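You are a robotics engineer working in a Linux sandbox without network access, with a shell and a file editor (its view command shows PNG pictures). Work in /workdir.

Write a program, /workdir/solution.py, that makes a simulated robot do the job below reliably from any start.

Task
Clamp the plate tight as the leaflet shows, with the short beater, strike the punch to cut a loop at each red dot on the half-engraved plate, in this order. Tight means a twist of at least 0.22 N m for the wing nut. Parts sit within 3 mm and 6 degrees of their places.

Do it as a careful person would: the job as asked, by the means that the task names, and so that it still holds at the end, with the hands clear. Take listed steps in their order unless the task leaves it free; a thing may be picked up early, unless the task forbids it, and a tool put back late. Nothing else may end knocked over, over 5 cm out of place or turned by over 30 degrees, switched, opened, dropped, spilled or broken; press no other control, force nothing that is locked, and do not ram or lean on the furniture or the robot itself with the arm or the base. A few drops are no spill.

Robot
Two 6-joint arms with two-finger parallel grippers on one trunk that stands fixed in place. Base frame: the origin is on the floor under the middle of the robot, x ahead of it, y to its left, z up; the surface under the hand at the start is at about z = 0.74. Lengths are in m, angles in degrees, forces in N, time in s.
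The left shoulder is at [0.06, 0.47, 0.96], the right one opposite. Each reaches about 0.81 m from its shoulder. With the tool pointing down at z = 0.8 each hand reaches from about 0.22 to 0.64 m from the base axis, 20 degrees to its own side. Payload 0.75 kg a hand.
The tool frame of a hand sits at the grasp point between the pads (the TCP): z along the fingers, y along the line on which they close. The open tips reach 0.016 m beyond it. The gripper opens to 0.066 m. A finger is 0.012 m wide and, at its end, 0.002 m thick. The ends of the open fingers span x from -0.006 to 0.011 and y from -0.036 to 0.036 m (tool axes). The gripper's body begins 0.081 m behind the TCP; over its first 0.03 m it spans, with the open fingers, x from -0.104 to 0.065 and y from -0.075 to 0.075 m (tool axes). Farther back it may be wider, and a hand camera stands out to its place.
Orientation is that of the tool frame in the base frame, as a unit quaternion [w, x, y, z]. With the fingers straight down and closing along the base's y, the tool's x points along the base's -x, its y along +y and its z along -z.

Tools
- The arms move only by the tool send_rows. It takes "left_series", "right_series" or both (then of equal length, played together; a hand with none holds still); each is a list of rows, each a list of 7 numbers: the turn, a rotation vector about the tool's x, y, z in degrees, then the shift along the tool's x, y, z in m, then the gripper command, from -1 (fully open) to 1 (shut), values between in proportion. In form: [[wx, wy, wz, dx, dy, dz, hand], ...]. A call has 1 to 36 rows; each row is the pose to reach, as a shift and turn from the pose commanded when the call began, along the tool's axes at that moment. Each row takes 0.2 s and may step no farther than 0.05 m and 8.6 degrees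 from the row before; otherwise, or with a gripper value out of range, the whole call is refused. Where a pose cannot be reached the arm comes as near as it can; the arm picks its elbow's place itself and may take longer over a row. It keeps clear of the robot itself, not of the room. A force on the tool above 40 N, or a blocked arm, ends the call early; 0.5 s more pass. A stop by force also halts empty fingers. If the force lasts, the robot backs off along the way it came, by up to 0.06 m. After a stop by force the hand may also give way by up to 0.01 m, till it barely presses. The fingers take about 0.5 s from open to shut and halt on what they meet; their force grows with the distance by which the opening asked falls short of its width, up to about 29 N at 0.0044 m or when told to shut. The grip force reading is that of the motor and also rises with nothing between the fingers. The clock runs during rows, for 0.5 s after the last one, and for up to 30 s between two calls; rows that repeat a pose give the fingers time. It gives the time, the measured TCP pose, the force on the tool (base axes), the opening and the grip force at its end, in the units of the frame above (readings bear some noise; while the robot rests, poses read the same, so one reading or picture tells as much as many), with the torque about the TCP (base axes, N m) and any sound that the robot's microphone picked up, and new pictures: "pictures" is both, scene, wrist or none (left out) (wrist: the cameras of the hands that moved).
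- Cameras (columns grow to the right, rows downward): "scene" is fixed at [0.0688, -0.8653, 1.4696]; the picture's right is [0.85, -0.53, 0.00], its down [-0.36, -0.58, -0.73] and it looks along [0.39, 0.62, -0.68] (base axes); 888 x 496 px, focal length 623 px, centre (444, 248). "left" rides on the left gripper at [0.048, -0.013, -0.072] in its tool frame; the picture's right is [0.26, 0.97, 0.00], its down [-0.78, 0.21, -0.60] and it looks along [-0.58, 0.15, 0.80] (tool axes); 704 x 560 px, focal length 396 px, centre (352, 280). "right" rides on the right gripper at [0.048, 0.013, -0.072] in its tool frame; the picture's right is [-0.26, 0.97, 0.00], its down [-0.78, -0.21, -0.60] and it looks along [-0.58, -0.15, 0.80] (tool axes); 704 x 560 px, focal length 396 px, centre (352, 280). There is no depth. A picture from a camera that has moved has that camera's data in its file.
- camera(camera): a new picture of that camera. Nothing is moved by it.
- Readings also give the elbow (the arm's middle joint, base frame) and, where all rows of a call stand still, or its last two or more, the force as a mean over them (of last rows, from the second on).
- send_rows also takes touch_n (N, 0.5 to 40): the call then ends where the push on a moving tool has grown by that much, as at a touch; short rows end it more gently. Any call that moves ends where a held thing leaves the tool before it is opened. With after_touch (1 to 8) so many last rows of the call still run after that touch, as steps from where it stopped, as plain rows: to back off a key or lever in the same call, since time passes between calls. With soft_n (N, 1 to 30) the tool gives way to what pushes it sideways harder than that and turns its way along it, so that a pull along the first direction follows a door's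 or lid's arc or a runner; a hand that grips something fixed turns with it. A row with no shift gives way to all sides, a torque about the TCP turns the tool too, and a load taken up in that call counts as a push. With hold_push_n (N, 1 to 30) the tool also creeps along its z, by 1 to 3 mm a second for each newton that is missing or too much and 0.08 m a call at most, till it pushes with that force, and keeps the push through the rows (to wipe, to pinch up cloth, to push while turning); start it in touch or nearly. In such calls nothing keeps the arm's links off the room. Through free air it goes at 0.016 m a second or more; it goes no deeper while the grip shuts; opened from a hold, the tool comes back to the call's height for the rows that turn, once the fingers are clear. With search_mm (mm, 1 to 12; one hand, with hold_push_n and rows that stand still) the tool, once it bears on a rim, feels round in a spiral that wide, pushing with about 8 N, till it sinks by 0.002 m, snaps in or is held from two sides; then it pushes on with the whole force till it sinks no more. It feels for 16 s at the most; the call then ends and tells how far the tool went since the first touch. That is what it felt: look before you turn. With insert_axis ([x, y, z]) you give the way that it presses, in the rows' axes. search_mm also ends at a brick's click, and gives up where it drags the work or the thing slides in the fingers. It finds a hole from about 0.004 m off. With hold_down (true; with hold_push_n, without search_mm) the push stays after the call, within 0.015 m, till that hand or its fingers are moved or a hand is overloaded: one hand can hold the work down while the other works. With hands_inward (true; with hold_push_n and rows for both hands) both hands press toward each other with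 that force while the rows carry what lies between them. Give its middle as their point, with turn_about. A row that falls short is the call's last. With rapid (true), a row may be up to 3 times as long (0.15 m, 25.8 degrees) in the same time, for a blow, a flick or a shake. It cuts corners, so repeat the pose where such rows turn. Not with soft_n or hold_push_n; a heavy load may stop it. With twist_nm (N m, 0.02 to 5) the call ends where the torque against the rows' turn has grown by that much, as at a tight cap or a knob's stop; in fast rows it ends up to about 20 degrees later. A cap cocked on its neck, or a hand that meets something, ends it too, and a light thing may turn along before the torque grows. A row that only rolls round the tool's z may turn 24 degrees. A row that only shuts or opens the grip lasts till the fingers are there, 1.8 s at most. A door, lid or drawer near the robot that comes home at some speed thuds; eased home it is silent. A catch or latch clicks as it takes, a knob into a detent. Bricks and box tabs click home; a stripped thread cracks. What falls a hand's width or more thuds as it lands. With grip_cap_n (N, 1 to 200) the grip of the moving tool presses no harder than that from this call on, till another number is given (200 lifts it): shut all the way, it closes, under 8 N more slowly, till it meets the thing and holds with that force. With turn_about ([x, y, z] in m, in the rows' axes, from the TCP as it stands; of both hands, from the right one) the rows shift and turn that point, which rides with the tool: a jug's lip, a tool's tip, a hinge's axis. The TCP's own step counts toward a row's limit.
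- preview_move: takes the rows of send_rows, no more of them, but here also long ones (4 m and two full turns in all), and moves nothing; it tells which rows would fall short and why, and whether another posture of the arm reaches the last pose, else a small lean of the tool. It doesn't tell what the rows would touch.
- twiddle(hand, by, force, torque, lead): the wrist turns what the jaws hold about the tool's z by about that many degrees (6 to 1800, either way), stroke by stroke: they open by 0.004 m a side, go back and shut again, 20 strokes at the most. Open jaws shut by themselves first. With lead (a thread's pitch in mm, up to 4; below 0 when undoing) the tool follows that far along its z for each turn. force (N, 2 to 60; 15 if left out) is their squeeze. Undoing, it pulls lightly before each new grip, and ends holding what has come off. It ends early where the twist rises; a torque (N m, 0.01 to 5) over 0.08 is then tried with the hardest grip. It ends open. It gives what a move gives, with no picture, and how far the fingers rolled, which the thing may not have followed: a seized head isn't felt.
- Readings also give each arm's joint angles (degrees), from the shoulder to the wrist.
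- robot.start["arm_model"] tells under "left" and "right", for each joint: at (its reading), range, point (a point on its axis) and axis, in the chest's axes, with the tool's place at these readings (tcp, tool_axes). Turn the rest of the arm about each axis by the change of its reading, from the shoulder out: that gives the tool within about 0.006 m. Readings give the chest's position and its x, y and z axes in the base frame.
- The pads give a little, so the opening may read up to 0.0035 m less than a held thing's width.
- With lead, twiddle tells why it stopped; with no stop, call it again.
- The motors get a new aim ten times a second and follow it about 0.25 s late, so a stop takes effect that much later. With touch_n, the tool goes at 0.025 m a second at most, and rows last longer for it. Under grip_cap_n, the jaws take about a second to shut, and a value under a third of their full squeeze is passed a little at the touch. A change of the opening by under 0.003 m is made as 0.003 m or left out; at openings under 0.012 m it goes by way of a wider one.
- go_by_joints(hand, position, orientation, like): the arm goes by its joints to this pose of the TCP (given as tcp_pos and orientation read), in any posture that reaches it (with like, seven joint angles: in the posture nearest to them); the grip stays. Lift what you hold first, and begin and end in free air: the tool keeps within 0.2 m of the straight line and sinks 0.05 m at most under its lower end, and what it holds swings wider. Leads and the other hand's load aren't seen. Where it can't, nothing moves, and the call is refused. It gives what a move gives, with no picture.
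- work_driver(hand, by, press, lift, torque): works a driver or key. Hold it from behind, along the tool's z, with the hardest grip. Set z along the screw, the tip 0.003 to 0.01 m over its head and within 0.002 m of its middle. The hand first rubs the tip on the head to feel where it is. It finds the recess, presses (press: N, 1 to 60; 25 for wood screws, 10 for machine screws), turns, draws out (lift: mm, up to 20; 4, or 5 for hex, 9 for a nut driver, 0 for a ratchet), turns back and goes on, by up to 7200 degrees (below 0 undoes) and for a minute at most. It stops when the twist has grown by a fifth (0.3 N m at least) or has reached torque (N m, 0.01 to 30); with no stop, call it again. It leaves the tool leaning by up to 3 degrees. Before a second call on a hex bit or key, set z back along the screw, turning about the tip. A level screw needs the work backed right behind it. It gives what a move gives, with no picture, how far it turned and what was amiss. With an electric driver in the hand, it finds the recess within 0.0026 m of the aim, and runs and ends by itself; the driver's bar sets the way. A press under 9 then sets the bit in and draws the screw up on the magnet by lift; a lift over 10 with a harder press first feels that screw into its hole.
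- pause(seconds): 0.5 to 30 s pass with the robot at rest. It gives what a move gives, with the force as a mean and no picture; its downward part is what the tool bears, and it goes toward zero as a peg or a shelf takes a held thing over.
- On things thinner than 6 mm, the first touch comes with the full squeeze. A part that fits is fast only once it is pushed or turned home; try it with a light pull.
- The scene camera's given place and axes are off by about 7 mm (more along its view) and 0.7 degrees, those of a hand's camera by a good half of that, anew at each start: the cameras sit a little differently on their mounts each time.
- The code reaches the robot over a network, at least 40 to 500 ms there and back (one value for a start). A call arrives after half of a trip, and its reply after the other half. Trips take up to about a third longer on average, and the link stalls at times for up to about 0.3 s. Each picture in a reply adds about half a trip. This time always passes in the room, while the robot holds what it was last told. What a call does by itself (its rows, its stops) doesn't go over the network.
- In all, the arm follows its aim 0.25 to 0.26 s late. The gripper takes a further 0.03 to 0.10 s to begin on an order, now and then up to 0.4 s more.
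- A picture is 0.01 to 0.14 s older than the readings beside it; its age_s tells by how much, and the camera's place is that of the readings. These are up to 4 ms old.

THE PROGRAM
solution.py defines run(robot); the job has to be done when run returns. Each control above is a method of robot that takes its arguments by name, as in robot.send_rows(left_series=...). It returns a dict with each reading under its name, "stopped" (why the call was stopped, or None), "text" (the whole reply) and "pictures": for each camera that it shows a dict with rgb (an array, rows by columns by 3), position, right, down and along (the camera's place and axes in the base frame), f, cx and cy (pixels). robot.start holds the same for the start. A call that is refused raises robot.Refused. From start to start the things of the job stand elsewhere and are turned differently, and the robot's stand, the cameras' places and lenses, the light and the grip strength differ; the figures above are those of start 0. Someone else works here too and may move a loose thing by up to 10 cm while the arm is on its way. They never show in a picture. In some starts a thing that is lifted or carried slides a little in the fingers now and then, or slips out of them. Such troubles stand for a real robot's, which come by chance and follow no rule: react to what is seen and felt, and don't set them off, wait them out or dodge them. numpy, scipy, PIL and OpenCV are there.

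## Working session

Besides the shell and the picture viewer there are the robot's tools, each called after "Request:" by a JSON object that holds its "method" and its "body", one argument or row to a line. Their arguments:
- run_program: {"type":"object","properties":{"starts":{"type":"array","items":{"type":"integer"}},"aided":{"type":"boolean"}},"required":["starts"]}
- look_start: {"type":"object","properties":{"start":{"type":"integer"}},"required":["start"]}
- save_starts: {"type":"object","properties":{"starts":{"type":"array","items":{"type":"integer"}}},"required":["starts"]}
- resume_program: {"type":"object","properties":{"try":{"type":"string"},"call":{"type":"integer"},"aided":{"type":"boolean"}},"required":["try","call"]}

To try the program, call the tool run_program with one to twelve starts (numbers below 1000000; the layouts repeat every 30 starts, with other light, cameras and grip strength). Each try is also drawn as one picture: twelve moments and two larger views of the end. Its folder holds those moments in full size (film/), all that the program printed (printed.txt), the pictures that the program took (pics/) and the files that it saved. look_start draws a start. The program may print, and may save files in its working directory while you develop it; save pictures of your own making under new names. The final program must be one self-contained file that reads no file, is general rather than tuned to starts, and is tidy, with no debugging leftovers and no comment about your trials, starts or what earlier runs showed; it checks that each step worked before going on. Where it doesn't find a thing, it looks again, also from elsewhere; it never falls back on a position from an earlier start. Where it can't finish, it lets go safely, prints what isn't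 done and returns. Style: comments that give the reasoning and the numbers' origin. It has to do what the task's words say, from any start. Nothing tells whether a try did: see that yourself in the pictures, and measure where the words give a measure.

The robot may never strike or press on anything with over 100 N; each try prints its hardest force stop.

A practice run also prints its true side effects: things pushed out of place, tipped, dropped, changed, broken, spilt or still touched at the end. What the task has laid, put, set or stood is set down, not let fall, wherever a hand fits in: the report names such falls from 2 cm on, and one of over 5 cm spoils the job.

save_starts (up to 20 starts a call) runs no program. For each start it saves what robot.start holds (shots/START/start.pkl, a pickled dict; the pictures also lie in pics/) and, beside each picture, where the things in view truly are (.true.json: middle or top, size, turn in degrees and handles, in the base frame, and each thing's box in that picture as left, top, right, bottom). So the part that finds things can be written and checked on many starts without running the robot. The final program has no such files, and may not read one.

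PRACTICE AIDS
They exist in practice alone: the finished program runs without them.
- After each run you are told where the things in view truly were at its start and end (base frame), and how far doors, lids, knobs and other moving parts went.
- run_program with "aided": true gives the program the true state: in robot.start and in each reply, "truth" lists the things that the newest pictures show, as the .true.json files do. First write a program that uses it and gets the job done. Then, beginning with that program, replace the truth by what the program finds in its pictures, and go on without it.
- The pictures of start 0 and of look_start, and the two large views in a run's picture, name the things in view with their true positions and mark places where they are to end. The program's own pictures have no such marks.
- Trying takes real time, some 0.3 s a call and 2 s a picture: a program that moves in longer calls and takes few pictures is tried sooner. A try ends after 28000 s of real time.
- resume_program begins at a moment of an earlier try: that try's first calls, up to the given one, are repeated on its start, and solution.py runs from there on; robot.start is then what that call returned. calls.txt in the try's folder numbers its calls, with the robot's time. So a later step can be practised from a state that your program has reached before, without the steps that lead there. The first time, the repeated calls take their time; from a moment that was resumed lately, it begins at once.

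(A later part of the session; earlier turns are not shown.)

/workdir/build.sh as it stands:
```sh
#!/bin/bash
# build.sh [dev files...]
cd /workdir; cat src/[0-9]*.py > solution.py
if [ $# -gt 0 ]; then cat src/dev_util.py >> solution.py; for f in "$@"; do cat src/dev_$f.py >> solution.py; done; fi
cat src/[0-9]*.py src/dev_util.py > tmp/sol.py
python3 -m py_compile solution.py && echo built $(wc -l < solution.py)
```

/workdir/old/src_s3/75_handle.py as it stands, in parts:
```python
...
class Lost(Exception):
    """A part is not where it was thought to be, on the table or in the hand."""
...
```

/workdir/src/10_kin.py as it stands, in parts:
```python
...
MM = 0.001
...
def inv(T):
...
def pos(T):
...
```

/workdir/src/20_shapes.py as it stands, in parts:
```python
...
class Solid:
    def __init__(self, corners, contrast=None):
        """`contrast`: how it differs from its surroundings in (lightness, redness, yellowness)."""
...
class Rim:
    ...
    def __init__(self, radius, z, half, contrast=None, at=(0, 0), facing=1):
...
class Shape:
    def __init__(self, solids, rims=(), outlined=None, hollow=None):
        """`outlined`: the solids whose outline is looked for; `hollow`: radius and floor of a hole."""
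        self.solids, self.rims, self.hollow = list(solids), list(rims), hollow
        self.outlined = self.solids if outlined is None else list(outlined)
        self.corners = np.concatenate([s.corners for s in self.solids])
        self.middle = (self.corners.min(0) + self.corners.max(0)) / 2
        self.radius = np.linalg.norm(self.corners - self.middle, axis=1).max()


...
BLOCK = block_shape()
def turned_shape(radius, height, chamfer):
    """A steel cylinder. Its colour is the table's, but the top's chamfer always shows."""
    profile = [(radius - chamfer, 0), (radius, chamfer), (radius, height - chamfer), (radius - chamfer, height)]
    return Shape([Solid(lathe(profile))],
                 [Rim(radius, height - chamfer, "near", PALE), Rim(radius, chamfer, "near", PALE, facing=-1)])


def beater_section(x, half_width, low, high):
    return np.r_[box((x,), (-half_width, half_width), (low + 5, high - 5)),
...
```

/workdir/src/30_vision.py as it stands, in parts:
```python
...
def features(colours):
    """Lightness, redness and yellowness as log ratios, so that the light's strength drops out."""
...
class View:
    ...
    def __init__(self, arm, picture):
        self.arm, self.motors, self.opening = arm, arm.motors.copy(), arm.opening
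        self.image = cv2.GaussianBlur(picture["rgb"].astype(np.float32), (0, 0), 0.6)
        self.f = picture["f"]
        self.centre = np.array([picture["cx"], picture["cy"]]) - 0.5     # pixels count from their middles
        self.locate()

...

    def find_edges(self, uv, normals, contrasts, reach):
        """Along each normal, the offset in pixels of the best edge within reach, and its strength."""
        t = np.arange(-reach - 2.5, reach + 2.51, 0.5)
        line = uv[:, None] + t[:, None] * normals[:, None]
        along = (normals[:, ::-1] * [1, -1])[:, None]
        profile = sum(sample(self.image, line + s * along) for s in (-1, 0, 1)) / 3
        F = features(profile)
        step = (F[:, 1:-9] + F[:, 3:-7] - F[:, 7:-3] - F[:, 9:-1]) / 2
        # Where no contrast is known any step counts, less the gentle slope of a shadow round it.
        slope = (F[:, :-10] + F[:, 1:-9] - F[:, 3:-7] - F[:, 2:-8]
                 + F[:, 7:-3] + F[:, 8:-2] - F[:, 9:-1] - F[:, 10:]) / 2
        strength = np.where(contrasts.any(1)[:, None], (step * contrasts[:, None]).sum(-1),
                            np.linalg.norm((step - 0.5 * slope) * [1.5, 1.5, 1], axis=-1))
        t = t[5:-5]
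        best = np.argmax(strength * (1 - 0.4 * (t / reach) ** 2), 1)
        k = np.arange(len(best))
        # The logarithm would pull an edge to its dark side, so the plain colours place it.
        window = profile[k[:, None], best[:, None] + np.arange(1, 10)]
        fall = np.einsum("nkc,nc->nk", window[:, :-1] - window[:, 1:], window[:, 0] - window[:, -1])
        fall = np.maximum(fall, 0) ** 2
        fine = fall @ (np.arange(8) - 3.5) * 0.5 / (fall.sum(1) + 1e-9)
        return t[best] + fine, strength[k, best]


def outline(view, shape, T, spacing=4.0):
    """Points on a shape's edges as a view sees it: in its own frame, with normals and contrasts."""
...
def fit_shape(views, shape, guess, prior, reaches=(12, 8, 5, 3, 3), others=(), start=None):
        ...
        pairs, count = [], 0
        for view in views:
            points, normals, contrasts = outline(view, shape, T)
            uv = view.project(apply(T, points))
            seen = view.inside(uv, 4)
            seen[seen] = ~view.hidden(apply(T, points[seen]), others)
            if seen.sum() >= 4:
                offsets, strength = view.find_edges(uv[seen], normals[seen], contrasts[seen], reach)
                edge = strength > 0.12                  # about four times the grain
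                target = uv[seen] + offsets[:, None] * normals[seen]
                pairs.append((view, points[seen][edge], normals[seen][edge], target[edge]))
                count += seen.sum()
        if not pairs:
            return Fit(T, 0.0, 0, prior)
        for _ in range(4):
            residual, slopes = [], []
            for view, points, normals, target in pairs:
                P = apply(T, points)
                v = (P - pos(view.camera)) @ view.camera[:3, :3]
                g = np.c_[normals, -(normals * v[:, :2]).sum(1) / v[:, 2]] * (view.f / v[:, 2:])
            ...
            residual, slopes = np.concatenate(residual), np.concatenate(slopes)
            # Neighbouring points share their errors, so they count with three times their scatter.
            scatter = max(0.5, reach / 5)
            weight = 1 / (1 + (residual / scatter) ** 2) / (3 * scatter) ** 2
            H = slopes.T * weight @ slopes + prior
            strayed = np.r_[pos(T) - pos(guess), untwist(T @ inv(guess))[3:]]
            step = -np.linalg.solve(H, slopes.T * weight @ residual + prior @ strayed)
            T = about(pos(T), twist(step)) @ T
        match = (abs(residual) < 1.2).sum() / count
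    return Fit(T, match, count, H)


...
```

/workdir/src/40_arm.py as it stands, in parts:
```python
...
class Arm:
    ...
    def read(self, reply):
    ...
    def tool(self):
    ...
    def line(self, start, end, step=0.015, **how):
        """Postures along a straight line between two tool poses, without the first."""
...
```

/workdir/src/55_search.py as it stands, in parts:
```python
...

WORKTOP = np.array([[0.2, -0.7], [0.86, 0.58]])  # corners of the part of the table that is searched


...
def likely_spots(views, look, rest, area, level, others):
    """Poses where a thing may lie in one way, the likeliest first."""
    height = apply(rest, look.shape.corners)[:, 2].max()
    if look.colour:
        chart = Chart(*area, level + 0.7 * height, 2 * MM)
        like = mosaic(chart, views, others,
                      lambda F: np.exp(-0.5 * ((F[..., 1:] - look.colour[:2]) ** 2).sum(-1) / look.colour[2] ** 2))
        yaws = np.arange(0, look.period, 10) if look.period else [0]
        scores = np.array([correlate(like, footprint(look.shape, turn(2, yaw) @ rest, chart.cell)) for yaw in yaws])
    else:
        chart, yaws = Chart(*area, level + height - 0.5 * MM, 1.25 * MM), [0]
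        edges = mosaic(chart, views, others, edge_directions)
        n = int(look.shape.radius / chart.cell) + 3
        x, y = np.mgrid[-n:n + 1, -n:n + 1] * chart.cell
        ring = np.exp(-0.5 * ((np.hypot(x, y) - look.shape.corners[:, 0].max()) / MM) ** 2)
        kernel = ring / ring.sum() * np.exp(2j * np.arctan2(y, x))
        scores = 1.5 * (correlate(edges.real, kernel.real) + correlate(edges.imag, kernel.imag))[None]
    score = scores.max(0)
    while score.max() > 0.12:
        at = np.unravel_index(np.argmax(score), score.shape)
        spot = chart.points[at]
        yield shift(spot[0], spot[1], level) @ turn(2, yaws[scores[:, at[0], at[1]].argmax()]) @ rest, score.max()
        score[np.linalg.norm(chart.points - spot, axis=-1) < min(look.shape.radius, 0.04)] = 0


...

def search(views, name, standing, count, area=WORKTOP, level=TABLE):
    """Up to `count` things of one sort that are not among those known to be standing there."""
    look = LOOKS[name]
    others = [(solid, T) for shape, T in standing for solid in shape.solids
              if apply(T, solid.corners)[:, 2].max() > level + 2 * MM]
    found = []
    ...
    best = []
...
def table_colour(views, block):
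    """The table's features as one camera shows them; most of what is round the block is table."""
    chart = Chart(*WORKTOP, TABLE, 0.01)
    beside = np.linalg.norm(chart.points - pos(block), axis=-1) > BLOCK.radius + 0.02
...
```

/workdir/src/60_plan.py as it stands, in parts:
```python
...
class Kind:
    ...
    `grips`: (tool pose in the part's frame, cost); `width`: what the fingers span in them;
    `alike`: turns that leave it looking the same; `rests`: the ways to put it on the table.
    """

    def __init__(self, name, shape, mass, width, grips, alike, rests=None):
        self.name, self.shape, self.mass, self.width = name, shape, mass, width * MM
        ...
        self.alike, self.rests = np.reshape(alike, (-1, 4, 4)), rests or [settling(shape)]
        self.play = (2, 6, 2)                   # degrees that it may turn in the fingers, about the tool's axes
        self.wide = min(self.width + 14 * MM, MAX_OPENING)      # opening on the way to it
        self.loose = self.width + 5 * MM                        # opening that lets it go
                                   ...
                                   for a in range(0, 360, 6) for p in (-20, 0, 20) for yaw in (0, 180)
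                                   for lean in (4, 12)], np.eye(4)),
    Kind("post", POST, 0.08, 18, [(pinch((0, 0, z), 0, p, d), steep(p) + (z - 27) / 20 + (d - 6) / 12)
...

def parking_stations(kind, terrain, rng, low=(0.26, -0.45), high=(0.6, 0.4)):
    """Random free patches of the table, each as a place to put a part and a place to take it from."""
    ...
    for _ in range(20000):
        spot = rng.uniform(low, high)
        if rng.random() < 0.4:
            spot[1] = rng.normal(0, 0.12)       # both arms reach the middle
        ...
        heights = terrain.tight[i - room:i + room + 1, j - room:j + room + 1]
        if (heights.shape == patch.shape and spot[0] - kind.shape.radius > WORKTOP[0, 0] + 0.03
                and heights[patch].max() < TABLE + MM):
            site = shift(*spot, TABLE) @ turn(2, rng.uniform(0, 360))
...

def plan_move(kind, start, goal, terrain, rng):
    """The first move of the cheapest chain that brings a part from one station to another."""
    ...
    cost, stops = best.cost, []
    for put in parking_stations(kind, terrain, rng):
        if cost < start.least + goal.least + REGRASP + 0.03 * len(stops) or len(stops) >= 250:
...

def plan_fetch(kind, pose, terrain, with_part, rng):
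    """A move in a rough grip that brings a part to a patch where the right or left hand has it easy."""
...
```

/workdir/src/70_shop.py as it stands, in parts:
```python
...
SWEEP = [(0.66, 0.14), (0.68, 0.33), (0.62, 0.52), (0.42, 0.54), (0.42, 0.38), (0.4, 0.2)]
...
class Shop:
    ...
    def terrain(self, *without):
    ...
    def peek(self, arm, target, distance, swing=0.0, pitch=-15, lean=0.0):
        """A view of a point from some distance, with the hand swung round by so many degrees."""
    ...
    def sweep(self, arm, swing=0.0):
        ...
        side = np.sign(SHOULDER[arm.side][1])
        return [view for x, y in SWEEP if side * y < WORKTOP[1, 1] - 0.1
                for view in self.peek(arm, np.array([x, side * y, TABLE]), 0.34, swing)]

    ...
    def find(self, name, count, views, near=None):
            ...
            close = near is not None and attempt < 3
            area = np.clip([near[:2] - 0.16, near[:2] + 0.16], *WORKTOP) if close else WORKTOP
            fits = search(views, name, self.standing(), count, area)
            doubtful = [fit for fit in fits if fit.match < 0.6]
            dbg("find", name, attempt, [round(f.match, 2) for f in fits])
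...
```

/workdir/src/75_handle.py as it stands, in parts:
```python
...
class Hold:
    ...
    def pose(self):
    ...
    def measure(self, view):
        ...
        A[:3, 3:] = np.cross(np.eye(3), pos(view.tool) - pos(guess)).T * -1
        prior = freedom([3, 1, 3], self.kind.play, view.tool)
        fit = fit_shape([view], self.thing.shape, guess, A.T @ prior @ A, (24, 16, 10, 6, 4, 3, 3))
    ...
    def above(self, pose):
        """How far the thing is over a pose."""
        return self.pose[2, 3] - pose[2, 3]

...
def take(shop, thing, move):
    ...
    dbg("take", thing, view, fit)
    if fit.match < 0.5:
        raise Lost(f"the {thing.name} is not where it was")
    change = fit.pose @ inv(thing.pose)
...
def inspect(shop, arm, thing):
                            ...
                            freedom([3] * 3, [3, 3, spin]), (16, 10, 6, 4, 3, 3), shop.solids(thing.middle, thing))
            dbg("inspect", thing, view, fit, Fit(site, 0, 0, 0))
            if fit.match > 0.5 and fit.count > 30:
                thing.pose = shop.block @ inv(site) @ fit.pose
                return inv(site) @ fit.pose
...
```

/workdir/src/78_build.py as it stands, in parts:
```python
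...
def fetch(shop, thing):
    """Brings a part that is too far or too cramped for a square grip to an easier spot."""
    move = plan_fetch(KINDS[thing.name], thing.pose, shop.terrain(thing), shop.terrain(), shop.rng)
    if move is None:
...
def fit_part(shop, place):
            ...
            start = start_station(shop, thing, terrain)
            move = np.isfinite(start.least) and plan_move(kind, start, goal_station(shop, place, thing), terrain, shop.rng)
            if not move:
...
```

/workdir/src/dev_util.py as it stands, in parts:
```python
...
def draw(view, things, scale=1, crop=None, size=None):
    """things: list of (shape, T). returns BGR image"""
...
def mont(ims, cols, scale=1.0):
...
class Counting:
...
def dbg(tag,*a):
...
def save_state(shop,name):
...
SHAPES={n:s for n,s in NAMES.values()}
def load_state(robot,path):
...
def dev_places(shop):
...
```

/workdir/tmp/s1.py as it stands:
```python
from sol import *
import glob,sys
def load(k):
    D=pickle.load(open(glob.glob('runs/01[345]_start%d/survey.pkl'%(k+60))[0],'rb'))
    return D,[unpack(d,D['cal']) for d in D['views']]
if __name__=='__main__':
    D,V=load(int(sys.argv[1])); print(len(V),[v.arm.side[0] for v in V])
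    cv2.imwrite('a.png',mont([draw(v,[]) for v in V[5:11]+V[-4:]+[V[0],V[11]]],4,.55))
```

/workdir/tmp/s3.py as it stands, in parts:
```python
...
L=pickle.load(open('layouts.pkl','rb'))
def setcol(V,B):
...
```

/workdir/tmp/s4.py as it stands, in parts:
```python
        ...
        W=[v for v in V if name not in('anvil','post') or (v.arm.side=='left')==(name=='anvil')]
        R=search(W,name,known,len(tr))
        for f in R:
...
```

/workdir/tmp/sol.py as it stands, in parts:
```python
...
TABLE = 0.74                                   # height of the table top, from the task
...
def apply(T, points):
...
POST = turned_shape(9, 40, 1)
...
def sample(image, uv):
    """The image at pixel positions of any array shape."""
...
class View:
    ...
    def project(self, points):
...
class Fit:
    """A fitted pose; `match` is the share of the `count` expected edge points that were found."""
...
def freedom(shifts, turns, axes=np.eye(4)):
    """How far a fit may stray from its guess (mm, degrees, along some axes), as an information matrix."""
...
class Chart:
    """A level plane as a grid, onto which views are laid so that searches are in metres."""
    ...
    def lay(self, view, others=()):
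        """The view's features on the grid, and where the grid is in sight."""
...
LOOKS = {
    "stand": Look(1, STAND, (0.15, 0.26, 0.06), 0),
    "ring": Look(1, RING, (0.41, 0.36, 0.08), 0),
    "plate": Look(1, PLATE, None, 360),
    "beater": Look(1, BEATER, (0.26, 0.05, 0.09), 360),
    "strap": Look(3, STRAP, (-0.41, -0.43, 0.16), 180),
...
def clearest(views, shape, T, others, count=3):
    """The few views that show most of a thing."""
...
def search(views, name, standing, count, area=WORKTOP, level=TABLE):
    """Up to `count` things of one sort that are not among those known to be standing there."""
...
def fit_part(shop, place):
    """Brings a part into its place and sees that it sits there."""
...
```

View /workdir/tmp/a.png

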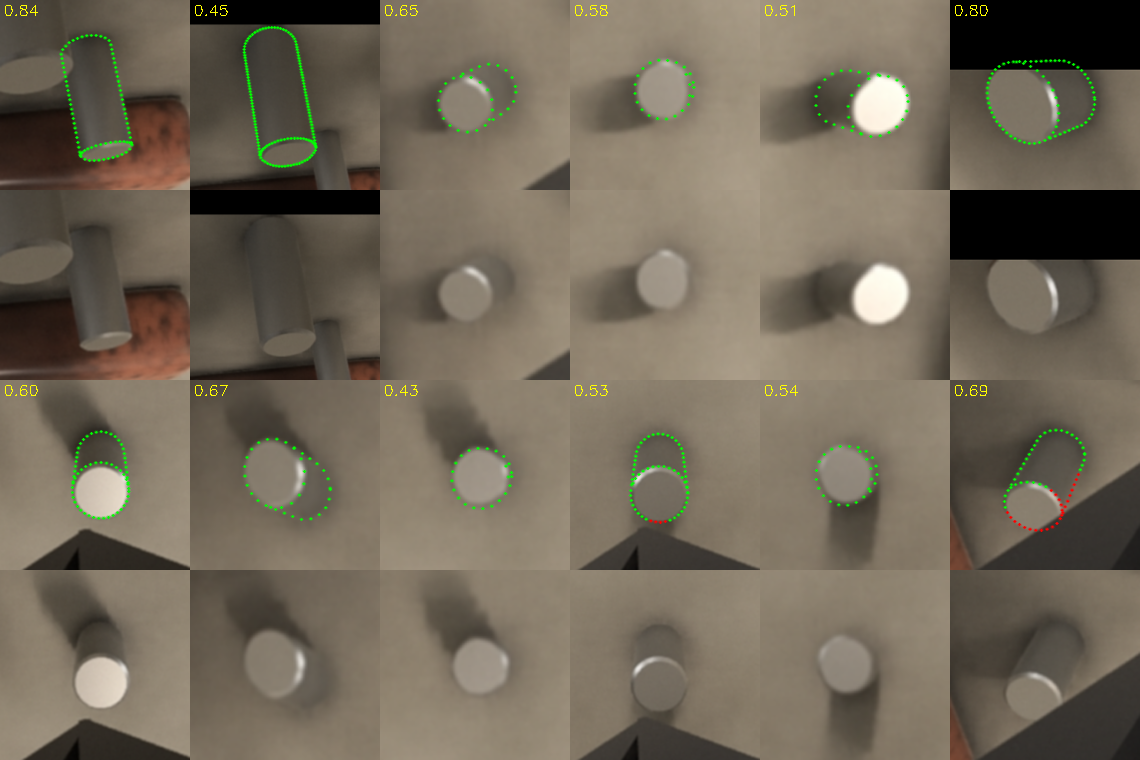

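```bash
cd /workdir; python3 - <<'E'
p='src/30_vision.py'; s=open(p).read()
s=s.replace('''        self.f = picture["f"]
''','''        light = features(self.image)[..., 0]
        self.grain = np.median(abs(light - cv2.GaussianBlur(light, (0, 0), 2))[light > np.median(light)])
        self.f = picture["f"]
''')
s=s.replace('''                edge = strength > 0.12                  # about four times the grain
''','''                # Bare steel on the grey table gives the faintest edges; grain stays under this.
                edge = strength > np.where(contrasts[seen].any(1), 0.12, np.clip(14 * view.grain, 0.06, 0.12))
''')
s=s.replace('''        match = (abs(residual) < 1.2).sum() / count
''','''        match = (abs(residual) < shape.blur).sum() / count
''')
open(p,'w').write(s)
p='src/20_shapes.py'; s=open(p).read()
s=s.replace('''    def __init__(self, solids, rims=(), outlined=None, hollow=None):
        """`outlined`: the solids whose outline is looked for; `hollow`: radius and floor of a hole."""
        self.solids, self.rims, self.hollow = list(solids), list(rims), hollow
''','''    def __init__(self, solids, rims=(), outlined=None, hollow=None, blur=1.2):
        """`outlined`: the solids whose outline is looked for; `hollow`: radius and floor of a hole;
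        `blur`: pixels by which an edge may lie off the outline."""
        self.solids, self.rims, self.hollow, self.blur = list(solids), list(rims), hollow, blur
''')
s=s.replace('''PALE, facing=-1)])


def beater''','''PALE, facing=-1)],
                 blur=1.9)


def beater''')
open(p,'w').write(s)
E
./build.sh a; cd tmp; cat s3.py | head -20; cat > s7.py <<'E'
from s3 import *
for k in map(int,sys.argv[1:]):
    D,V=load(k); B=D['block']; setcol(V,B); P=L[k]['parts']; line=[]
    for name in ('anvil','post'):
        look=LOOKS[name]; known=[(BLOCK,B)]+[(SHAPES[n],T) for n,T in P if n not in('anvil','post')]
        tr=[T for n,T in P if n==name]; out=[]
        W=[v for v in V if (v.arm.side=='left')==(name=='anvil')]
        for f in search(W,name,known,len(tr)+1):
            d=min(np.linalg.norm(pos(U)-pos(f.pose)) for U in tr)*1e3
            out.append('%d/%d'%(f.match*100,f.score*100)+('X' if d>14 else ''))
        line.append(name[:3]+' '+' '.join(out))
    print(k,'g%.4f %.4f'%(V[6].grain,V[-1].grain),' | '.join(line),flush=True)
E
(python3 s7.py $(seq 0 14) > o1.txt &  python3 s7.py $(seq 15 29) > o2.txt; wait); cat o1.txt o2.txt
```

```text
built 1945
from s1 import *
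import time,itertools
L=pickle.load(open('layouts.pkl','rb'))
def setcol(V,B):
    ch=Chart((.24,-.66),(.8,.53),TABLE,.01)
    for s in SIDES:
        W=[v for v in V if v.arm.side==s]
        g=np.median(np.concatenate([F[seen&(np.linalg.norm(ch.points-pos(B),axis=-1)>.17)] for F,seen in map(ch.lay,W)]),0)
        for v in W: v.arm.table_colour=g
if __name__=='__main__':
  for k in map(int,sys.argv[1:]):
    D,V=load(k); B=D['block']; setcol(V,B); P=L[k]['parts']
    known=[(BLOCK,B)]+[(LEAFLET,T) for n,T in P if n=='leaflet']
    for name,look in LOOKS.items():
        t0=time.time(); oth=[(s,T) for sh,T in known for s in sh.solids]; tr=[T for n,T in P if n==name]; out=[]
        for T,sc in itertools.islice(likely_spots(V,look,look.rests[0],WORKTOP,TABLE,oth),len(tr)+2):
            f=examine(V,name,T,oth); m=lambda T:apply(T,look.shape.middle[None])[0]
            U=min(tr,key=lambda U:np.linalg.norm(m(U)-m(f.pose))); d=np.linalg.norm(m(U)-m(f.pose))*1e3
            out.append(('%.2f m%.2f '%(sc,f.match))+('d%.1f a%d'%(d,wrap(heading(f.pose[:3,0])-heading(U[:3,0]),look.period) if look.period else 0) if d<20 else 'X'))
        known+=[(look.shape,U) for U in tr]
0 g0.0037 0.0026 anv 80/120 | pos 91/75 80/60 70/55 55/46X
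1 g0.0061 0.0045 anv 86/111 54/51X | pos 81/94 82/84 78/86 55/52X
2 g0.0045 0.0033 anv 87/111 56/58X | pos 77/83 78/57 73/50 72/49X
3 g0.0029 0.0034 anv 91/108 47/53X | pos 90/71 89/71 78/84 62/55X
4 g0.0050 0.0032 anv 80/119 52/41X | pos 93/89 88/78 84/73 59/45X
5 g0.0026 0.0026 anv 79/117 52/57X | pos 92/64 82/70 75/63 64/51X
6 g0.0060 0.0029 anv 78/100 58/53X | pos 90/79 74/91 78/68 50/45X
7 g0.0029 0.0048 anv 96/119 55/43X | pos 91/70 79/64 80/48 61/52X
8 g0.0046 0.0076 anv 80/91 50/54X | pos 86/80 85/66 74/73 51/44X
9 g0.0044 0.0038 anv 81/105 54/41X | pos 86/41 74/67 72/70 48/52X
10 g0.0046 0.0053 anv 91/115 61/40X | pos 93/60 89/67 83/76 61/48X
11 g0.0070 0.0074 anv 88/122 57/39X | pos 83/84 78/77 77/72 64/54X
12 g0.0041 0.0021 anv 88/110 56/39X | pos 87/77 81/88 75/66X 72/61
13 g0.0039 0.0045 anv 70/124 60/46X | pos 92/113 78/79 84/49 61/50X
14 g0.0056 0.0041 anv 90/120 47/54X | pos 87/114 67/90 63/39 55/41X
15 g0.0045 0.0066 anv 83/93 61/46X | pos 84/61 84/53 80/59 54/48X
16 g0.0075 0.0069 anv 94/114 50/60X | pos 90/68 85/60 70/70 45/43X
17 g0.0062 0.0034 anv 75/101 45/39X | pos 93/89 81/85 81/81 44/56X
18 g0.0060 0.0044 anv 78/123 51/50X | pos 87/88 81/100 72/80 54/45X
19 g0.0054 0.0057 anv 80/92 50/56X | pos 82/79 74/75 68/83 50/53X
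20 g0.0071 0.0040 anv 92/109 56/37X | pos 81/109 75/59 70/57 57/52X
21 g0.0064 0.0070 anv 87/118 53/55X | pos 85/84 75/91 72/83 57/52X
22 g0.0029 0.0048 anv 87/106 54/42X | pos 90/109 88/94 87/68 60/45X
23 g0.0033 0.0043 anv 95/123 48/59X | pos 91/86 81/110 84/75 70/47X
24 g0.0037 0.0047 anv 83/101 55/57X | pos 87/62 80/52 79/48 57/50X
25 g0.0057 0.0087 anv 70/96 56/43X | pos 87/80 76/97 83/70 58/53X
26 g0.0024 0.0055 anv 79/103 52/55X | pos 88/89 85/54 85/51 54/51X
27 g0.0023 0.0043 anv 87/101 55/44X | pos 89/95 86/91 89/64 55/55X
28 g0.0023 0.0029 anv 89/120 51/50X | pos 84/83 79/91 83/48 64/48X
29 g0.0053 0.0039 anv 92/109 58/52X | pos 81/99 90/71 82/69 70/46X
```

```bash
cd /workdir/tmp; cat > s8.py <<'E'
from s3 import *
ims=[]
for k in map(int,sys.argv[1:]):
    D,V=load(k); B=D['block']; setcol(V,B); P=L[k]['parts']; line=[]
    for name in ('post',):
        look=LOOKS[name]; known=[(BLOCK,B)]+[(SHAPES[n],T) for n,T in P if n not in('anvil','post')]
        tr=[T for n,T in P if n==name]; out=[]
        W=[v for v in V if (v.arm.side=='left')==(name=='anvil')]
        for f in search(W,name,known,len(tr)+1):
            d=min(np.linalg.norm(pos(U)-pos(f.pose)) for U in tr)*1e3
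            if d>14:
                v=clearest(W,POST,f.pose,[])[0]; a=draw(v,[(POST,f.pose)],crop=(pos(f.pose),.06),size=220); cv2.putText(a,'%d %.2f %d,%d'%(k,f.match,*pos(f.pose)[:2]*1e3),(3,15),0,.5,(0,255,255)); ims.append(a)
cv2.imwrite('a.png',mont(ims,5))
E
python3 s8.py 2 3 5 7 11 12 13 23 28 29
```

```text
(no output)
```

View /workdir/tmp/a.png

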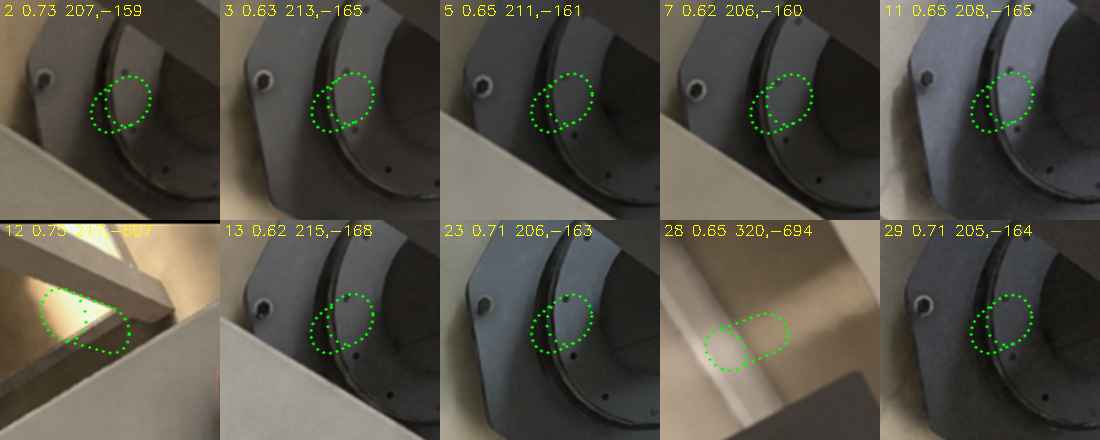

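```bash
cd /workdir/tmp; cat > s9.py <<'E'
from s3 import *
ims=[]
for k in map(int,sys.argv[1:]):
    D,V=load(k); B=D['block']; ch=Chart((.1,-.85),(1.0,.75),TABLE,.004); tot=0; w=1e-3
    for v in V:
        F,seen=ch.lay(v); rgb=sample(v.image,v.project(ch.points)); ww=seen/np.linalg.norm(ch.points-pos(v.camera),axis=-1)**4; tot=tot+rgb*ww[...,None]; w=w+ww
    im=np.ascontiguousarray((tot/w[...,None])[::-1,::-1,::-1].astype(np.uint8))
    for x in np.arange(.2,1,.1): cv2.line(im,(0,int((1-x)/.004)),(8,int((1-x)/.004)),(0,255,255))
    for y in np.arange(-.8,.75,.1): cv2.line(im,(int((.75-y)/.004),215),(int((.75-y)/.004),225),(0,255,255) if abs(y)>.01 else (0,0,255))
    cv2.putText(im,'%d %.3f %.3f'%(k,*pos(B)[:2]),(10,15),0,.5,(0,255,255)); ims.append(im)
cv2.imwrite('a.png',mont(ims,3))
E
python3 s9.py 0 3 8 12 13 14 19 22 29; python3 - <<'E'
from sol import *
L=pickle.load(open('layouts.pkl','rb'))
R=np.array([apply(T,SHAPES[n].corners)[:,:2].min(0).tolist()+apply(T,SHAPES[n].corners)[:,:2].max(0).tolist()-np.tile(pos(L[k]['block'])[:2],2) for k in range(30) for n,T in L[k]['parts'] if n!='leaflet'])
np.set_printoptions(precision=3)
print(np.sort(R[:,0])[:8],np.sort(R[:,1])[:8],np.sort(R[:,2])[-8:],np.sort(R[:,3])[-8:])
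E
```

```text
[-0.224 -0.22  -0.219 -0.218 -0.212 -0.211 -0.21  -0.209] [-0.602 -0.599 -0.594 -0.594 -0.587 -0.574 -0.571 -0.569] [0.267 0.268 0.27  0.272 0.273 0.274 0.293 0.306] [0.492 0.497 0.497 0.504 0.505 0.521 0.555 0.563]
```

View /workdir/tmp/a.png

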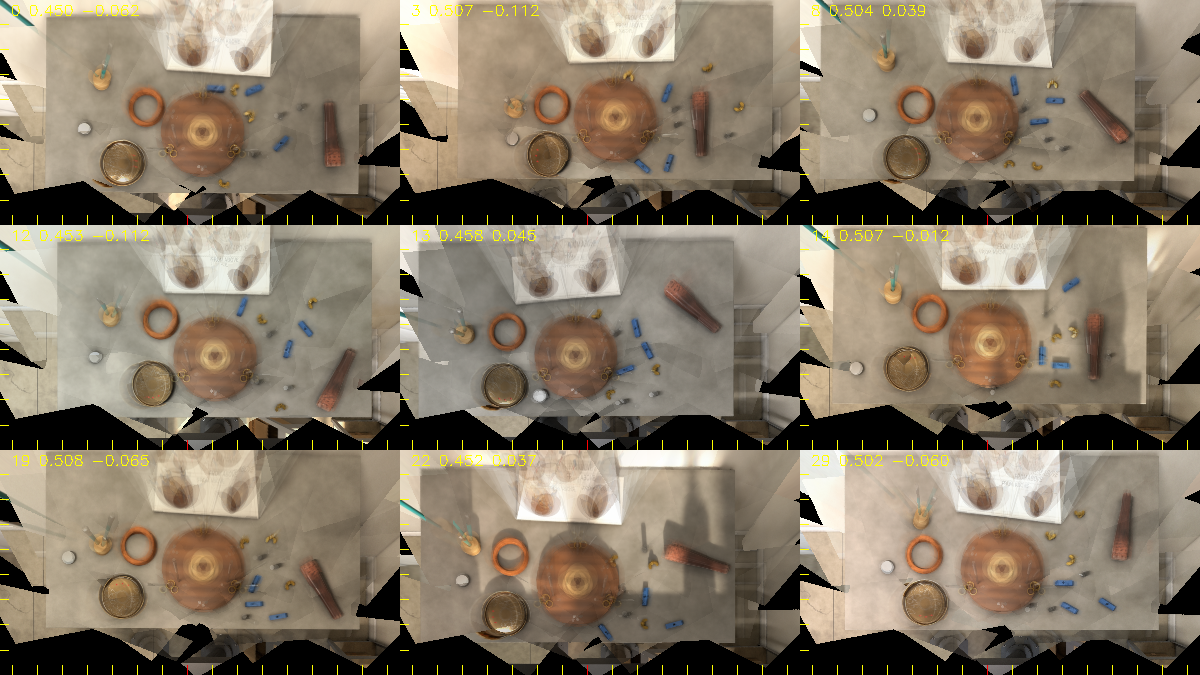

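```bash
cd /workdir; python3 - <<'E'
p='src/55_search.py'; s=open(p).read()
s=s.replace('''WORKTOP = np.array([[0.2, -0.7], [0.86, 0.58]])  # corners of the part of the table that is searched
''','''def worktop(block):
    """Corners of the table up to the leaflet's back; the block is screwed down on its middle line."""
    return pos(block)[:2] + np.array([[-0.22, -0.615], [0.38, 0.615]])
''')
s=s.replace("def search(views, name, standing, count, area=WORKTOP, level=TABLE):","def search(views, name, standing, count, area, level=TABLE):")
s=s.replace("chart = Chart(*WORKTOP, TABLE, 0.01)","chart = Chart(*worktop(block), TABLE, 0.01)")
s=s.replace("""        chart = Chart(*area, level + 0.7 * height, 2 * MM)""","""        chart = Chart(*area + margin, level + 0.7 * height, 2 * MM)""")
s=s.replace("""        chart, yaws = Chart(*area, level + height - 0.5 * MM, 1.25 * MM), [0]""","""        chart, yaws = Chart(*area + margin, level + height - 0.5 * MM, 1.25 * MM), [0]""")
s=s.replace("""    height = apply(rest, look.shape.corners)[:, 2].max()
""","""    height, margin = apply(rest, look.shape.corners)[:, 2].max(), np.array([[-0.02], [0.02]])
""")
s=s.replace("""    score = scores.max(0)
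""","""    score = scores.max(0) * ((chart.points[..., :2] > area[0]) & (chart.points[..., :2] < area[1])).all(-1)
""")
open(p,'w').write(s)
p='src/70_shop.py'; s=open(p).read()
s=s.replace('''        return [view for x, y in SWEEP if side * y < WORKTOP[1, 1] - 0.1
                for view in self.peek(arm, np.array([x, side * y, TABLE]), 0.34, swing)]''','''        return [view for x, y in SWEEP for view in self.peek(arm, np.array([x, side * y, TABLE]), 0.34, swing)]''')
s=s.replace('''            area = np.clip([near[:2] - 0.16, near[:2] + 0.16], *WORKTOP) if close else WORKTOP
''','''            area = worktop(self.block)
            if close:
                area = np.clip([near[:2] - 0.16, near[:2] + 0.16], *area)
''')
open(p,'w').write(s)
p='src/60_plan.py'; s=open(p).read()
s=s.replace("def parking_stations(kind, terrain, rng, low=(0.26, -0.45), high=(0.6, 0.4)):","def parking_stations(kind, terrain, block, rng):")
s=s.replace('''        spot = rng.uniform(low, high)
''','''        spot = rng.uniform((worktop(block)[0, 0] + room * MM, -0.48), (0.6, 0.45))
''')
s=s.replace('''        if (heights.shape == patch.shape and spot[0] - kind.shape.radius > WORKTOP[0, 0] + 0.03
                and heights[patch].max() < TABLE + MM):''','''        if heights.shape == patch.shape and heights[patch].max() < TABLE + MM:''')
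s=s.replace("def plan_move(kind, start, goal, terrain, rng):","def plan_move(kind, start, goal, terrain, block, rng):").replace("parking_stations(kind, terrain, rng)","parking_stations(kind, terrain, block, rng)")
s=s.replace("def plan_fetch(kind, pose, terrain, with_part, rng):","def plan_fetch(kind, pose, terrain, with_part, block, rng):")
open(p,'w').write(s)
p='src/78_build.py'; s=open(p).read()
s=s.replace("terrain, shop.rng)","terrain, shop.block, shop.rng)").replace("shop.terrain(), shop.rng)","shop.terrain(), shop.block, shop.rng)")
open(p,'w').write(s)
E
./build.sh a; cd tmp; sed -i 's/len(tr)+1)/len(tr)+1,worktop(B))/' s7.py s8.py; sed -i 's/known,len(tr))/known,len(tr),worktop(B))/' s4.py; (python3 s7.py $(seq 0 14) > o1.txt &  python3 s7.py $(seq 15 29) > o2.txt; wait); cat o1.txt o2.txt | cut -d' ' -f1,4- | paste - - 
```

```text
built 1947
0 anv 80/120 39/28X | pos 91/75 80/61 73/55 55/50X	1 anv 86/113 | pos 81/95 82/88 78/86 33/36X
2 anv 87/108 47/39X | pos 78/82 78/56 73/52 31/48X	3 anv 92/111 | pos 90/69 89/69 77/87 45/32X
4 anv 81/118 | pos 93/88 88/81 84/73 59/46X	5 anv 79/118 31/31X | pos 92/63 82/71 75/63 63/53X
6 anv 78/98 | pos 90/80 74/93 78/68 49/38X	7 anv 96/119 | pos 91/70 79/65 80/49 65/36X
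8 anv 80/91 | pos 86/81 85/67 74/73 42/38X	9 anv 81/105 47/46X | pos 86/41 72/69 74/66 35/44X
10 anv 91/113 | pos 93/62 89/69 83/80 53/54X	11 anv 88/119 33/31X | pos 83/84 78/77 77/73 54/36X
12 anv 88/112 | pos 81/91 86/76 72/61 54/46X	13 anv 70/122 36/29X | pos 92/112 78/78 84/50 47/45
14 anv 90/117 50/30X | pos 88/113 67/92 60/38 55/30X	15 anv 83/95 38/38X | pos 84/59 84/55 80/61 41/52X
16 anv 94/114 48/26X | pos 90/69 85/60 70/71 45/37X	17 anv 83/103 | pos 94/84 80/85 81/80 39/32X
18 anv 78/125 | pos 87/90 81/102 73/80 52/40X	19 anv 80/91 | pos 89/79 74/74 69/84 31/61X
20 anv 92/110 31/28X | pos 81/107 75/59 70/57 32/38X	21 anv 87/114 33/32X | pos 85/85 75/90 72/85 68/37X
22 anv 87/105 | pos 88/109 88/93 87/67 55/37X	23 anv 95/122 | pos 83/111 91/88 84/78 40/34X
24 anv 83/101 | pos 87/61 80/52 79/48 55/34X	25 anv 70/95 | pos 87/78 76/97 83/68 54/32X
26 anv 80/103 32/30X | pos 88/86 85/53 85/51 51/43X	27 anv 87/100 | pos 87/94 88/91 89/65 55/39X
28 anv 89/119 | pos 80/94 81/84 83/47 35/40X	29 anv 92/108 | pos 81/97 90/74 82/72 39/43X
```

```bash
cd /workdir; python3 - <<'E'
p='src/30_vision.py'; s=open(p).read()
s=s.replace('''                target = uv[seen] + offsets[:, None] * normals[seen]
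''','''                target = uv[seen] + offsets[:, None] * normals[seen]
                edge &= contrasts[seen].any(1) | view.runs_across(target, normals[seen])
''')
s=s.replace('''    def find_edges(self''','''    def runs_across(self, uv, normals):
        """Whether the picture changes along the normals there, and not so much sideways."""
        spots = uv[:, None] + np.array([[-1], [0], [1]]) * normals[:, None]
        changes = [(features(sample(self.image, spots + way[:, None]))
                    - features(sample(self.image, spots - way[:, None]))) ** 2
                   for way in (1.5 * normals, 1.5 * normals[:, ::-1] * [1, -1])]
        return changes[0].sum((1, 2)) > 3 * changes[1].sum((1, 2))

    def find_edges(self''')
open(p,'w').write(s)
E
./build.sh a; cd tmp; (python3 s7.py $(seq 0 14) > o1.txt &  python3 s7.py $(seq 15 29) > o2.txt; wait); cat o1.txt o2.txt | cut -d' ' -f1,4- | paste - - 
```

```text
built 1956
0 anv 80/120 | pos 83/75 74/61 59/55 36/50X	1 anv 85/113 | pos 73/88 68/95 69/86
2 anv 87/108 45/39X | pos 70/82 70/56 69/52	3 anv 92/111 | pos 87/69 72/87 76/69 40/32X
4 anv 81/118 | pos 84/88 81/81 76/73 50/46X	5 anv 79/118 | pos 83/63 71/71 67/63 50/53X
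6 anv 78/98 | pos 76/80 63/93 70/68 36/34X	7 anv 95/119 | pos 82/70 73/65 74/49 53/36X
8 anv 78/91 | pos 83/81 80/67 66/73 31/38X	9 anv 81/105 45/46X | pos 68/69 74/41 60/66
10 anv 90/113 | pos 82/80 80/69 83/62 31/39X	11 anv 88/119 | pos 78/84 75/77 66/73 33/36X
12 anv 88/112 | pos 76/91 75/76 69/61 43/46X	13 anv 69/122 | pos 81/112 71/78 76/50 37/36X
14 anv 87/117 36/30X | pos 79/113 58/92 51/38 50/30X	15 anv 81/95 | pos 80/59 78/55 75/61
16 anv 94/114 30/26X | pos 83/69 77/60 69/71	17 anv 83/103 | pos 90/84 77/80 71/85
18 anv 78/125 | pos 76/102 78/90 66/80 46/33X	19 anv 79/91 | pos 72/74 68/79 66/84
20 anv 92/110 | pos 79/107 67/59 64/57	21 anv 86/114 | pos 82/85 70/90 62/85 40/37X
22 anv 87/105 | pos 85/109 83/93 81/67 45/37X	23 anv 95/122 | pos 82/88 72/111 81/78
24 anv 82/101 | pos 73/61 74/52 70/48 52/34X	25 anv 70/95 | pos 76/78 66/97 72/68 45/32X
26 anv 80/103 | pos 81/86 77/51 73/53 38/43X	27 anv 84/100 | pos 86/91 81/94 74/65 34/39X
28 anv 89/119 | pos 72/94 73/84 82/47	29 anv 92/108 | pos 77/97 76/74 75/72
```

```bash
cd /workdir; python3 - <<'E'
p='src/75_handle.py'; s=open(p).read()
s=s.replace("prior = freedom([3, 1, 3], self.kind.play, view.tool)","prior = freedom(*self.kind.play, view.tool)")
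s=s.replace('''        """How far the thing is over a pose."""
        return self.pose[2, 3] - pose[2, 3]''','''        """How far the thing is over a pose, where the fingers hold it."""
        return self.arm.tool[2, 3] - (pose @ self.grip)[2, 3]''')
s=s.replace('''            if fit.match > 0.5 and fit.count > 30:
''','''            spread = np.sqrt(np.diag(inv(fit.information)))
            if fit.match > 0.45 and spread[:3].max() < 1.2 * MM and spread[3:].max() < np.radians(2):
''')
s=s.replace('''            dbg("inspect", thing, view, fit, Fit(site, 0, 0, 0))
''','''            dbg("inspect", thing, view, fit, Fit(site, 0, 0, 0), np.sqrt(np.diag(inv(fit.information))) * ([1e3] * 3 + [57] * 3))
''')
s=s.replace("    if fit.match < 0.5:\n        raise Lost(f\"the {thing.name} is not where it was\")","    if fit.match < 0.45:\n        raise Lost(f\"the {thing.name} is not where it was\")")
open(p,'w').write(s)
p='src/60_plan.py'; s=open(p).read()
s=s.replace("""    def __init__(self, name, shape, mass, width, grips, alike, rests=None):""","""    def __init__(self, name, shape, mass, width, grips, alike, rests=None, play=((3, 1, 3), (2, 6, 2))):""")
s=s.replace("""        self.play = (2, 6, 2)                   # degrees that it may turn in the fingers, about the tool's axes
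""","""        self.play = play
""")
s=s.replace("""`rests`: the ways to put it on the table.
""","""`rests`: the ways to put it on the table;
    `play`: mm and degrees by which it may sit off the grip, along and about the tool's axes.
""")
s=s.replace("for lean in (4, 12)], np.eye(4)),","for lean in (4, 12)], np.eye(4),\n         play=((0.5, 0.5, 0.5), (1, 0.7, 1))),   # only a short arc of its rim is seen in the hand")
open(p,'w').write(s)
p='src/70_shop.py'; s=open(p).read()
s=s.replace("doubtful = [fit for fit in fits if fit.match < 0.6]","doubtful = [fit for fit in fits if fit.match < (0.48 if attempt else 0.6)]")
open(p,'w').write(s)
E
cat > src/dev_b.py <<'E'
def run(robot):
    robot=Counting(robot); shop=load_state(robot,'/workdir/runs/028_start1/state_p1.pkl')
    places=dev_places(shop)
    for k,p in enumerate(places):
        if p.thing is None: fit_part(shop,p); save_state(shop,'p%d'%k)
E
./build.sh b; grep STATE runs/028_start1/log.txt; cat > log.sh <<'E'
#!/bin/bash
# log.sh [runprefix] : condensed log
d=$(ls -d /workdir/runs/${1}* | tail -1); cat $d/log.txt | sed 's/np.float64//g; s/  */ /g; s/\[ /[/g' | cut -c1-${W:-160}
E
```

```text
built 1959
[43 104s] STATE cal at call 43
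[66 180s] STATE p0 at call 66
[83 221s] STATE p1 at call 83
[195 417s] STATE p2 at call 195
```

Request:
{"method": "resume_program", "body": {
  "try": "runs/028_start1",
  "call": 83,
  "aided": true
}}

```text
start 1: the program crashed; ended at 804 s after 247 calls; force stops 0; side effects: none; picture: runs/029_start1/film.png
truly, at the start (base frame, m): round anvil middle [0.417, 0.453, 0.749], turned -31.0 degrees; leather ring middle [0.619, 0.245, 0.749], turned -95.0 degrees; half-engraved plate middle [0.355, 0.283, 0.754], turned -86.0 degrees; heel post middle [0.444, -0.333, 0.76], turned -159.0 degrees; clamp strap middle [0.611, -0.185, 0.746], turned 166.0 degrees; heel post middle [0.489, -0.391, 0.76], turned -163.0 degrees; clamp strap middle [0.596, -0.394, 0.746], turned 93.0 degrees; heel post middle [0.45, -0.209, 0.76], turned 127.0 degrees; clamp strap middle [0.377, -0.21, 0.746], turned 131.0 degrees; wing nut middle [0.305, -0.162, 0.747], turned 159.0 degrees; wing nut middle [0.539, -0.281, 0.747], turned -21.0 degrees; wing nut middle [0.303, -0.249, 0.747], turned -102.0 degrees; short beater middle [0.439, -0.469, 0.762], turned 7.0 degrees
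truly, at the end (base frame, m): half-engraved plate middle [0.456, -0.009, 0.796], turned -91.0 degrees; heel post middle [0.59, -0.01, 0.79], turned -92.0 degrees; clamp strap middle [0.611, -0.185, 0.746], turned 166.0 degrees; heel post middle [0.489, -0.391, 0.76], turned -163.0 degrees; clamp strap middle [0.596, -0.394, 0.746], turned 93.0 degrees; heel post middle [0.45, -0.209, 0.76], turned 127.0 degrees; clamp strap middle [0.377, -0.21, 0.746], turned 131.0 degrees; wing nut middle [0.305, -0.162, 0.747], turned 159.0 degrees; wing nut middle [0.539, -0.281, 0.747], turned -21.0 degrees; wing nut middle [0.303, -0.249, 0.747], turned -102.0 degrees; short beater middle [0.439, -0.469, 0.762], turned 7.0 degrees; teal punch middle [0.649, 0.387, 0.806], turned -91.0 degrees; leaflet middle [0.81, -0.075, 0.873], turned -88.0 degrees
trouble: the post is not seen on the block
trouble: the post is not where it was
trouble: the post is not where it was
trouble: the post is not where it was
Traceback (most recent call last):
  File "solution.py", line 1841, in fit_part
    hold = take(shop, thing, move)
  File "solution.py", line 1655, in take
    raise Lost(f"the {thing.name} is not where it was")
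<run_path>.Lost: the post is not where it was

During handling of the above exception, another exception occurred:

Traceback (most recent call last):
  File "solution.py", line 1959, in run
    if p.thing is None: fit_part(shop,p); save_state(shop,'p%d'%k)
                        ~~~~~~~~^^^^^^^^
  File "solution.py", line 1853, in fit_part
    shop.find_again(thing)
    ~~~~~~~~~~~~~~~^^^^^^^
  File "solution.py", line 1551, in find_again
    thing.pose = self.find(thing.name, 1, self.peek(arm, near, 0.33), near)[0]
                 ~~~~~~~~~^^^^^^^^^^^^^^^^^^^^^^^^^^^^^^^^^^^^^^^^^^^^^^^^^
  File "solution.py", line 1524, in find
    raise Failed(f"a {name} was not found")
<run_path>.Failed: a post was not found
```

```bash
cd /workdir; ./log.sh 029 | grep -v "line_up\|width" | head -48
```

```text
[83 221s] plan plate left True 0.3023 0.3023 0 11 12
[85 229s] take plate m0.78/122 [-0.7 -0.9 0. ] #10
[87 233s] at [0.01 -0.55 0.14] [2.58 -0.42 -0.35]
[94 247s] align plate m0.65/43 m1.00/28 [-0.49 0.4 -0.43] [5.93 -76.24 42.68] #11
[99 254s] align plate m0.71/42 m1.00/22 [-0.5 0.41 -0.31] [5.86 -76.25 42.73] #12
[103 260s] align plate m0.60/42 m1.00/22 [-0.59 0.13 -0.38] [6.01 -76.26 42.64] #13
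[106 264s] align plate m0.71/42 m1.00/22 [-0.56 0.02 -0.38] [5.86 -76.29 42.65] #14
[107 266s] press 3.237 3.2 [-4.9 5.4 4.6] [0. 1.19]
[108 269s] press 2.87 3.2 [-1.6 1.6 5.9] [0.61 -0.38]
[109 271s] press 2.855 2.2 [0.9 2.4 9.4] [2.19 -1.98]
[110 274s] press 2.659 2.2 [-1.1 1.4 7.8] [2.57 -2.2 ]
[111 277s] press 2.842 2.2 [9.3 -5.9 12.9] [2.44 -2.43]
[112 280s] press 2.821 2.2 [5.1 -2.4 7.4] [3.77 -2.94]
[121 296s] align plate m0.64/42 m1.00/29 [-0.55 0.46 -0.38] [5.74 -76.25 42.68] #15
[124 300s] align plate m0.74/42 m1.00/22 [-0.5 0.35 -0.62] [5.66 -76.29 42.66] #16
[125 302s] press 3.385 3.2 [-9.7 8.2 2.3] [-0.2 0.29]
[126 305s] press 3.055 3.2 [1.5 -1.1 3. ] [1.04 -1.38]
[127 307s] press 2.899 2.2 [0.2 1.6 9.2] [2.33 -2.78]
[128 310s] press 2.574 2.2 [3.9 -1.9 9. ] [2.85 -3.54]
[129 313s] press 2.667 2.2 [4.5 -2. 8.2] [2.96 -3.59]
[130 316s] press 2.497 2.2 [-1. 1.8 8.1] [2.41 -4.06]
[138 331s] align plate m0.67/42 m1.00/26 [-0.22 0.41 -0.57] [5.55 -76.22 42.67] #17
[144 339s] align plate m0.72/43 m1.00/21 [-0.28 0.31 -0.45] [5.58 -76.24 42.57] #18
[147 343s] align plate m0.72/43 m1.00/22 [-0.22 0.28 -0.44] [5.57 -76.25 42.54] #19
[150 348s] align plate m0.72/43 m1.00/22 [-0.3 0.3 -0.51] [5.55 -76.25 42.51] #20
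[151 349s] press 3.417 3.2 [2.7 -0.7 2.3] [-0.47 1.47]
[152 352s] press 2.539 3.2 [3. -2.8 4.3] [1.24 -1.2 ]
[153 354s] press 2.529 2.2 [3.9 -1. 9.9] [2.27 -2.48]
[154 357s] press 2.226 2.2 [2.7 -1.9 6.9] [2.68 -3.41]
[155 360s] press 2.257 2.2 [1.7 0.5 5.8] [1.18 -2.79]
[156 363s] press 2.123 2.2 [4. -1.7 7.3] [2.45 -3.82]
[156 363s] seat 2.123 [4. -1.7 7.3]
[160 369s] inspect plate m0.85/122 m0.00/0 [1.16 0.57 2.22 0.85 1.07 4.97] #21
[162 374s] inspect plate m0.85/352 m0.00/0 [0.11 0.08 0.22 0.21 0.2 0.26] #22
[162 374s] met plate [1.24 -3.44 1.78] 0.2761 -1.351
[162 374s] plan plate right True 0.08661 0.08661 0 12 12
[165 387s] take plate m0.90/201 [0.5 -0.6 0.3] #23
[167 392s] at [0.1 -0.28 -0.05] [0.47 -0.66 -0.14]
[174 403s] align plate m0.77/56 m1.00/18 [0.45 -0.34 0.01] [2.63 76.03 44.72] #24
[175 404s] align plate m0.79/56 m1.00/16 [0.54 -0.47 0.07] [2.53 75.98 44.84] #25
[176 407s] press 1.667 3.2 [-1.6 -0.9 1.8] [-0.59 -0.42]
[177 408s] press 0.2545 2.2 [1.8 2.9 13.5] [0.61 0.55]
[177 408s] seat 0.2545 [1.8 2.9 13.5]
[181 414s] inspect plate m0.94/152 m0.00/0 [0.48 0.39 0.74 0.47 0.6 0.47] #26
[181 414s] met plate [1.35 -0.02 0.48] 0.6202 -1.777
[181 414s] STATE p2 at call 181
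[181 414s] plan post right True 3.71 3.71 0 44 44
[183 425s] take post m0.78/143 [-1.9 -1.2 1. ] #27
```

```bash
cd /workdir; ./log.sh 029 | grep -v "line_up\|width" | sed -n '49,72p'; cat > solution.py <<'E'
def run(robot):
    r=robot.camera(camera='scene')
    print([t for t in r['truth'] if 'plate' in t['name'] or 'ring' in t['name']])
E
```

```text
[185 429s] at [0.42 -0.58 -0.14] [0.9 0.47 0.71]
[190 440s] align post m0.83/107 m0.56/115 [-0.27 0.86 0.73] [26.27 -0.56 32.46] #28
[194 445s] align post m0.69/105 m0.27/115 [-0.27 0.86 0.73] [26.39 -0.51 32.83] #29
[199 452s] align post m0.69/105 m0.26/97 [-0.27 0.86 0.73] [26.41 -0.43 32.38] #30
[201 455s] align post m0.71/105 m0.33/113 [-0.27 0.86 0.73] [26.42 -0.41 32.67] #31
[202 457s] press 7.218 6.7 [-5.5 -6.1 3.1] [-0.27 -0.33]
[203 460s] press 2.413 6.7 [2.1 2.1 0.2] [-0.77 -0.58]
[204 462s] press 0.06918 2.2 [-9.9 -10.9 6. ] [-0.27 -0.03]
[204 462s] seat 0.06918 [-9.9 -10.9 6. ]
[208 468s] inspect post m0.89/54 m0.00/0 [1.34 0.3 0.63 0.56 2.12 0.01] #32
[210 473s] inspect post m0.61/46 m0.00/0 [1.9 1.27 2.06 1.73 2.15 0.01] #33
[212 478s] inspect post m0.76/46 m0.00/0 [1.23 1.96 1.72 1.69 1.4 0.01] #34
[214 484s] inspect post m0.49/39 m0.00/0 [2.09 0.74 1.99 1.46 2.59 0.01] #35
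[214 484s] TROUBLE the post is not seen on the block
[216 489s] find post 0 []
[218 495s] find post 1 []
[220 503s] find post 2 []
[222 509s] find post 3 [(0.58)]
[222 509s] plan post right True 3.835 3.835 0 43 44
[224 518s] take post m0.00/96 [0. 0. 0.] #36
[224 518s] TROUBLE the post is not where it was
[226 524s] find post 0 [(0.48)]
[230 533s] find post 1 []
[232 542s] find post 2 [(0.56)]
```

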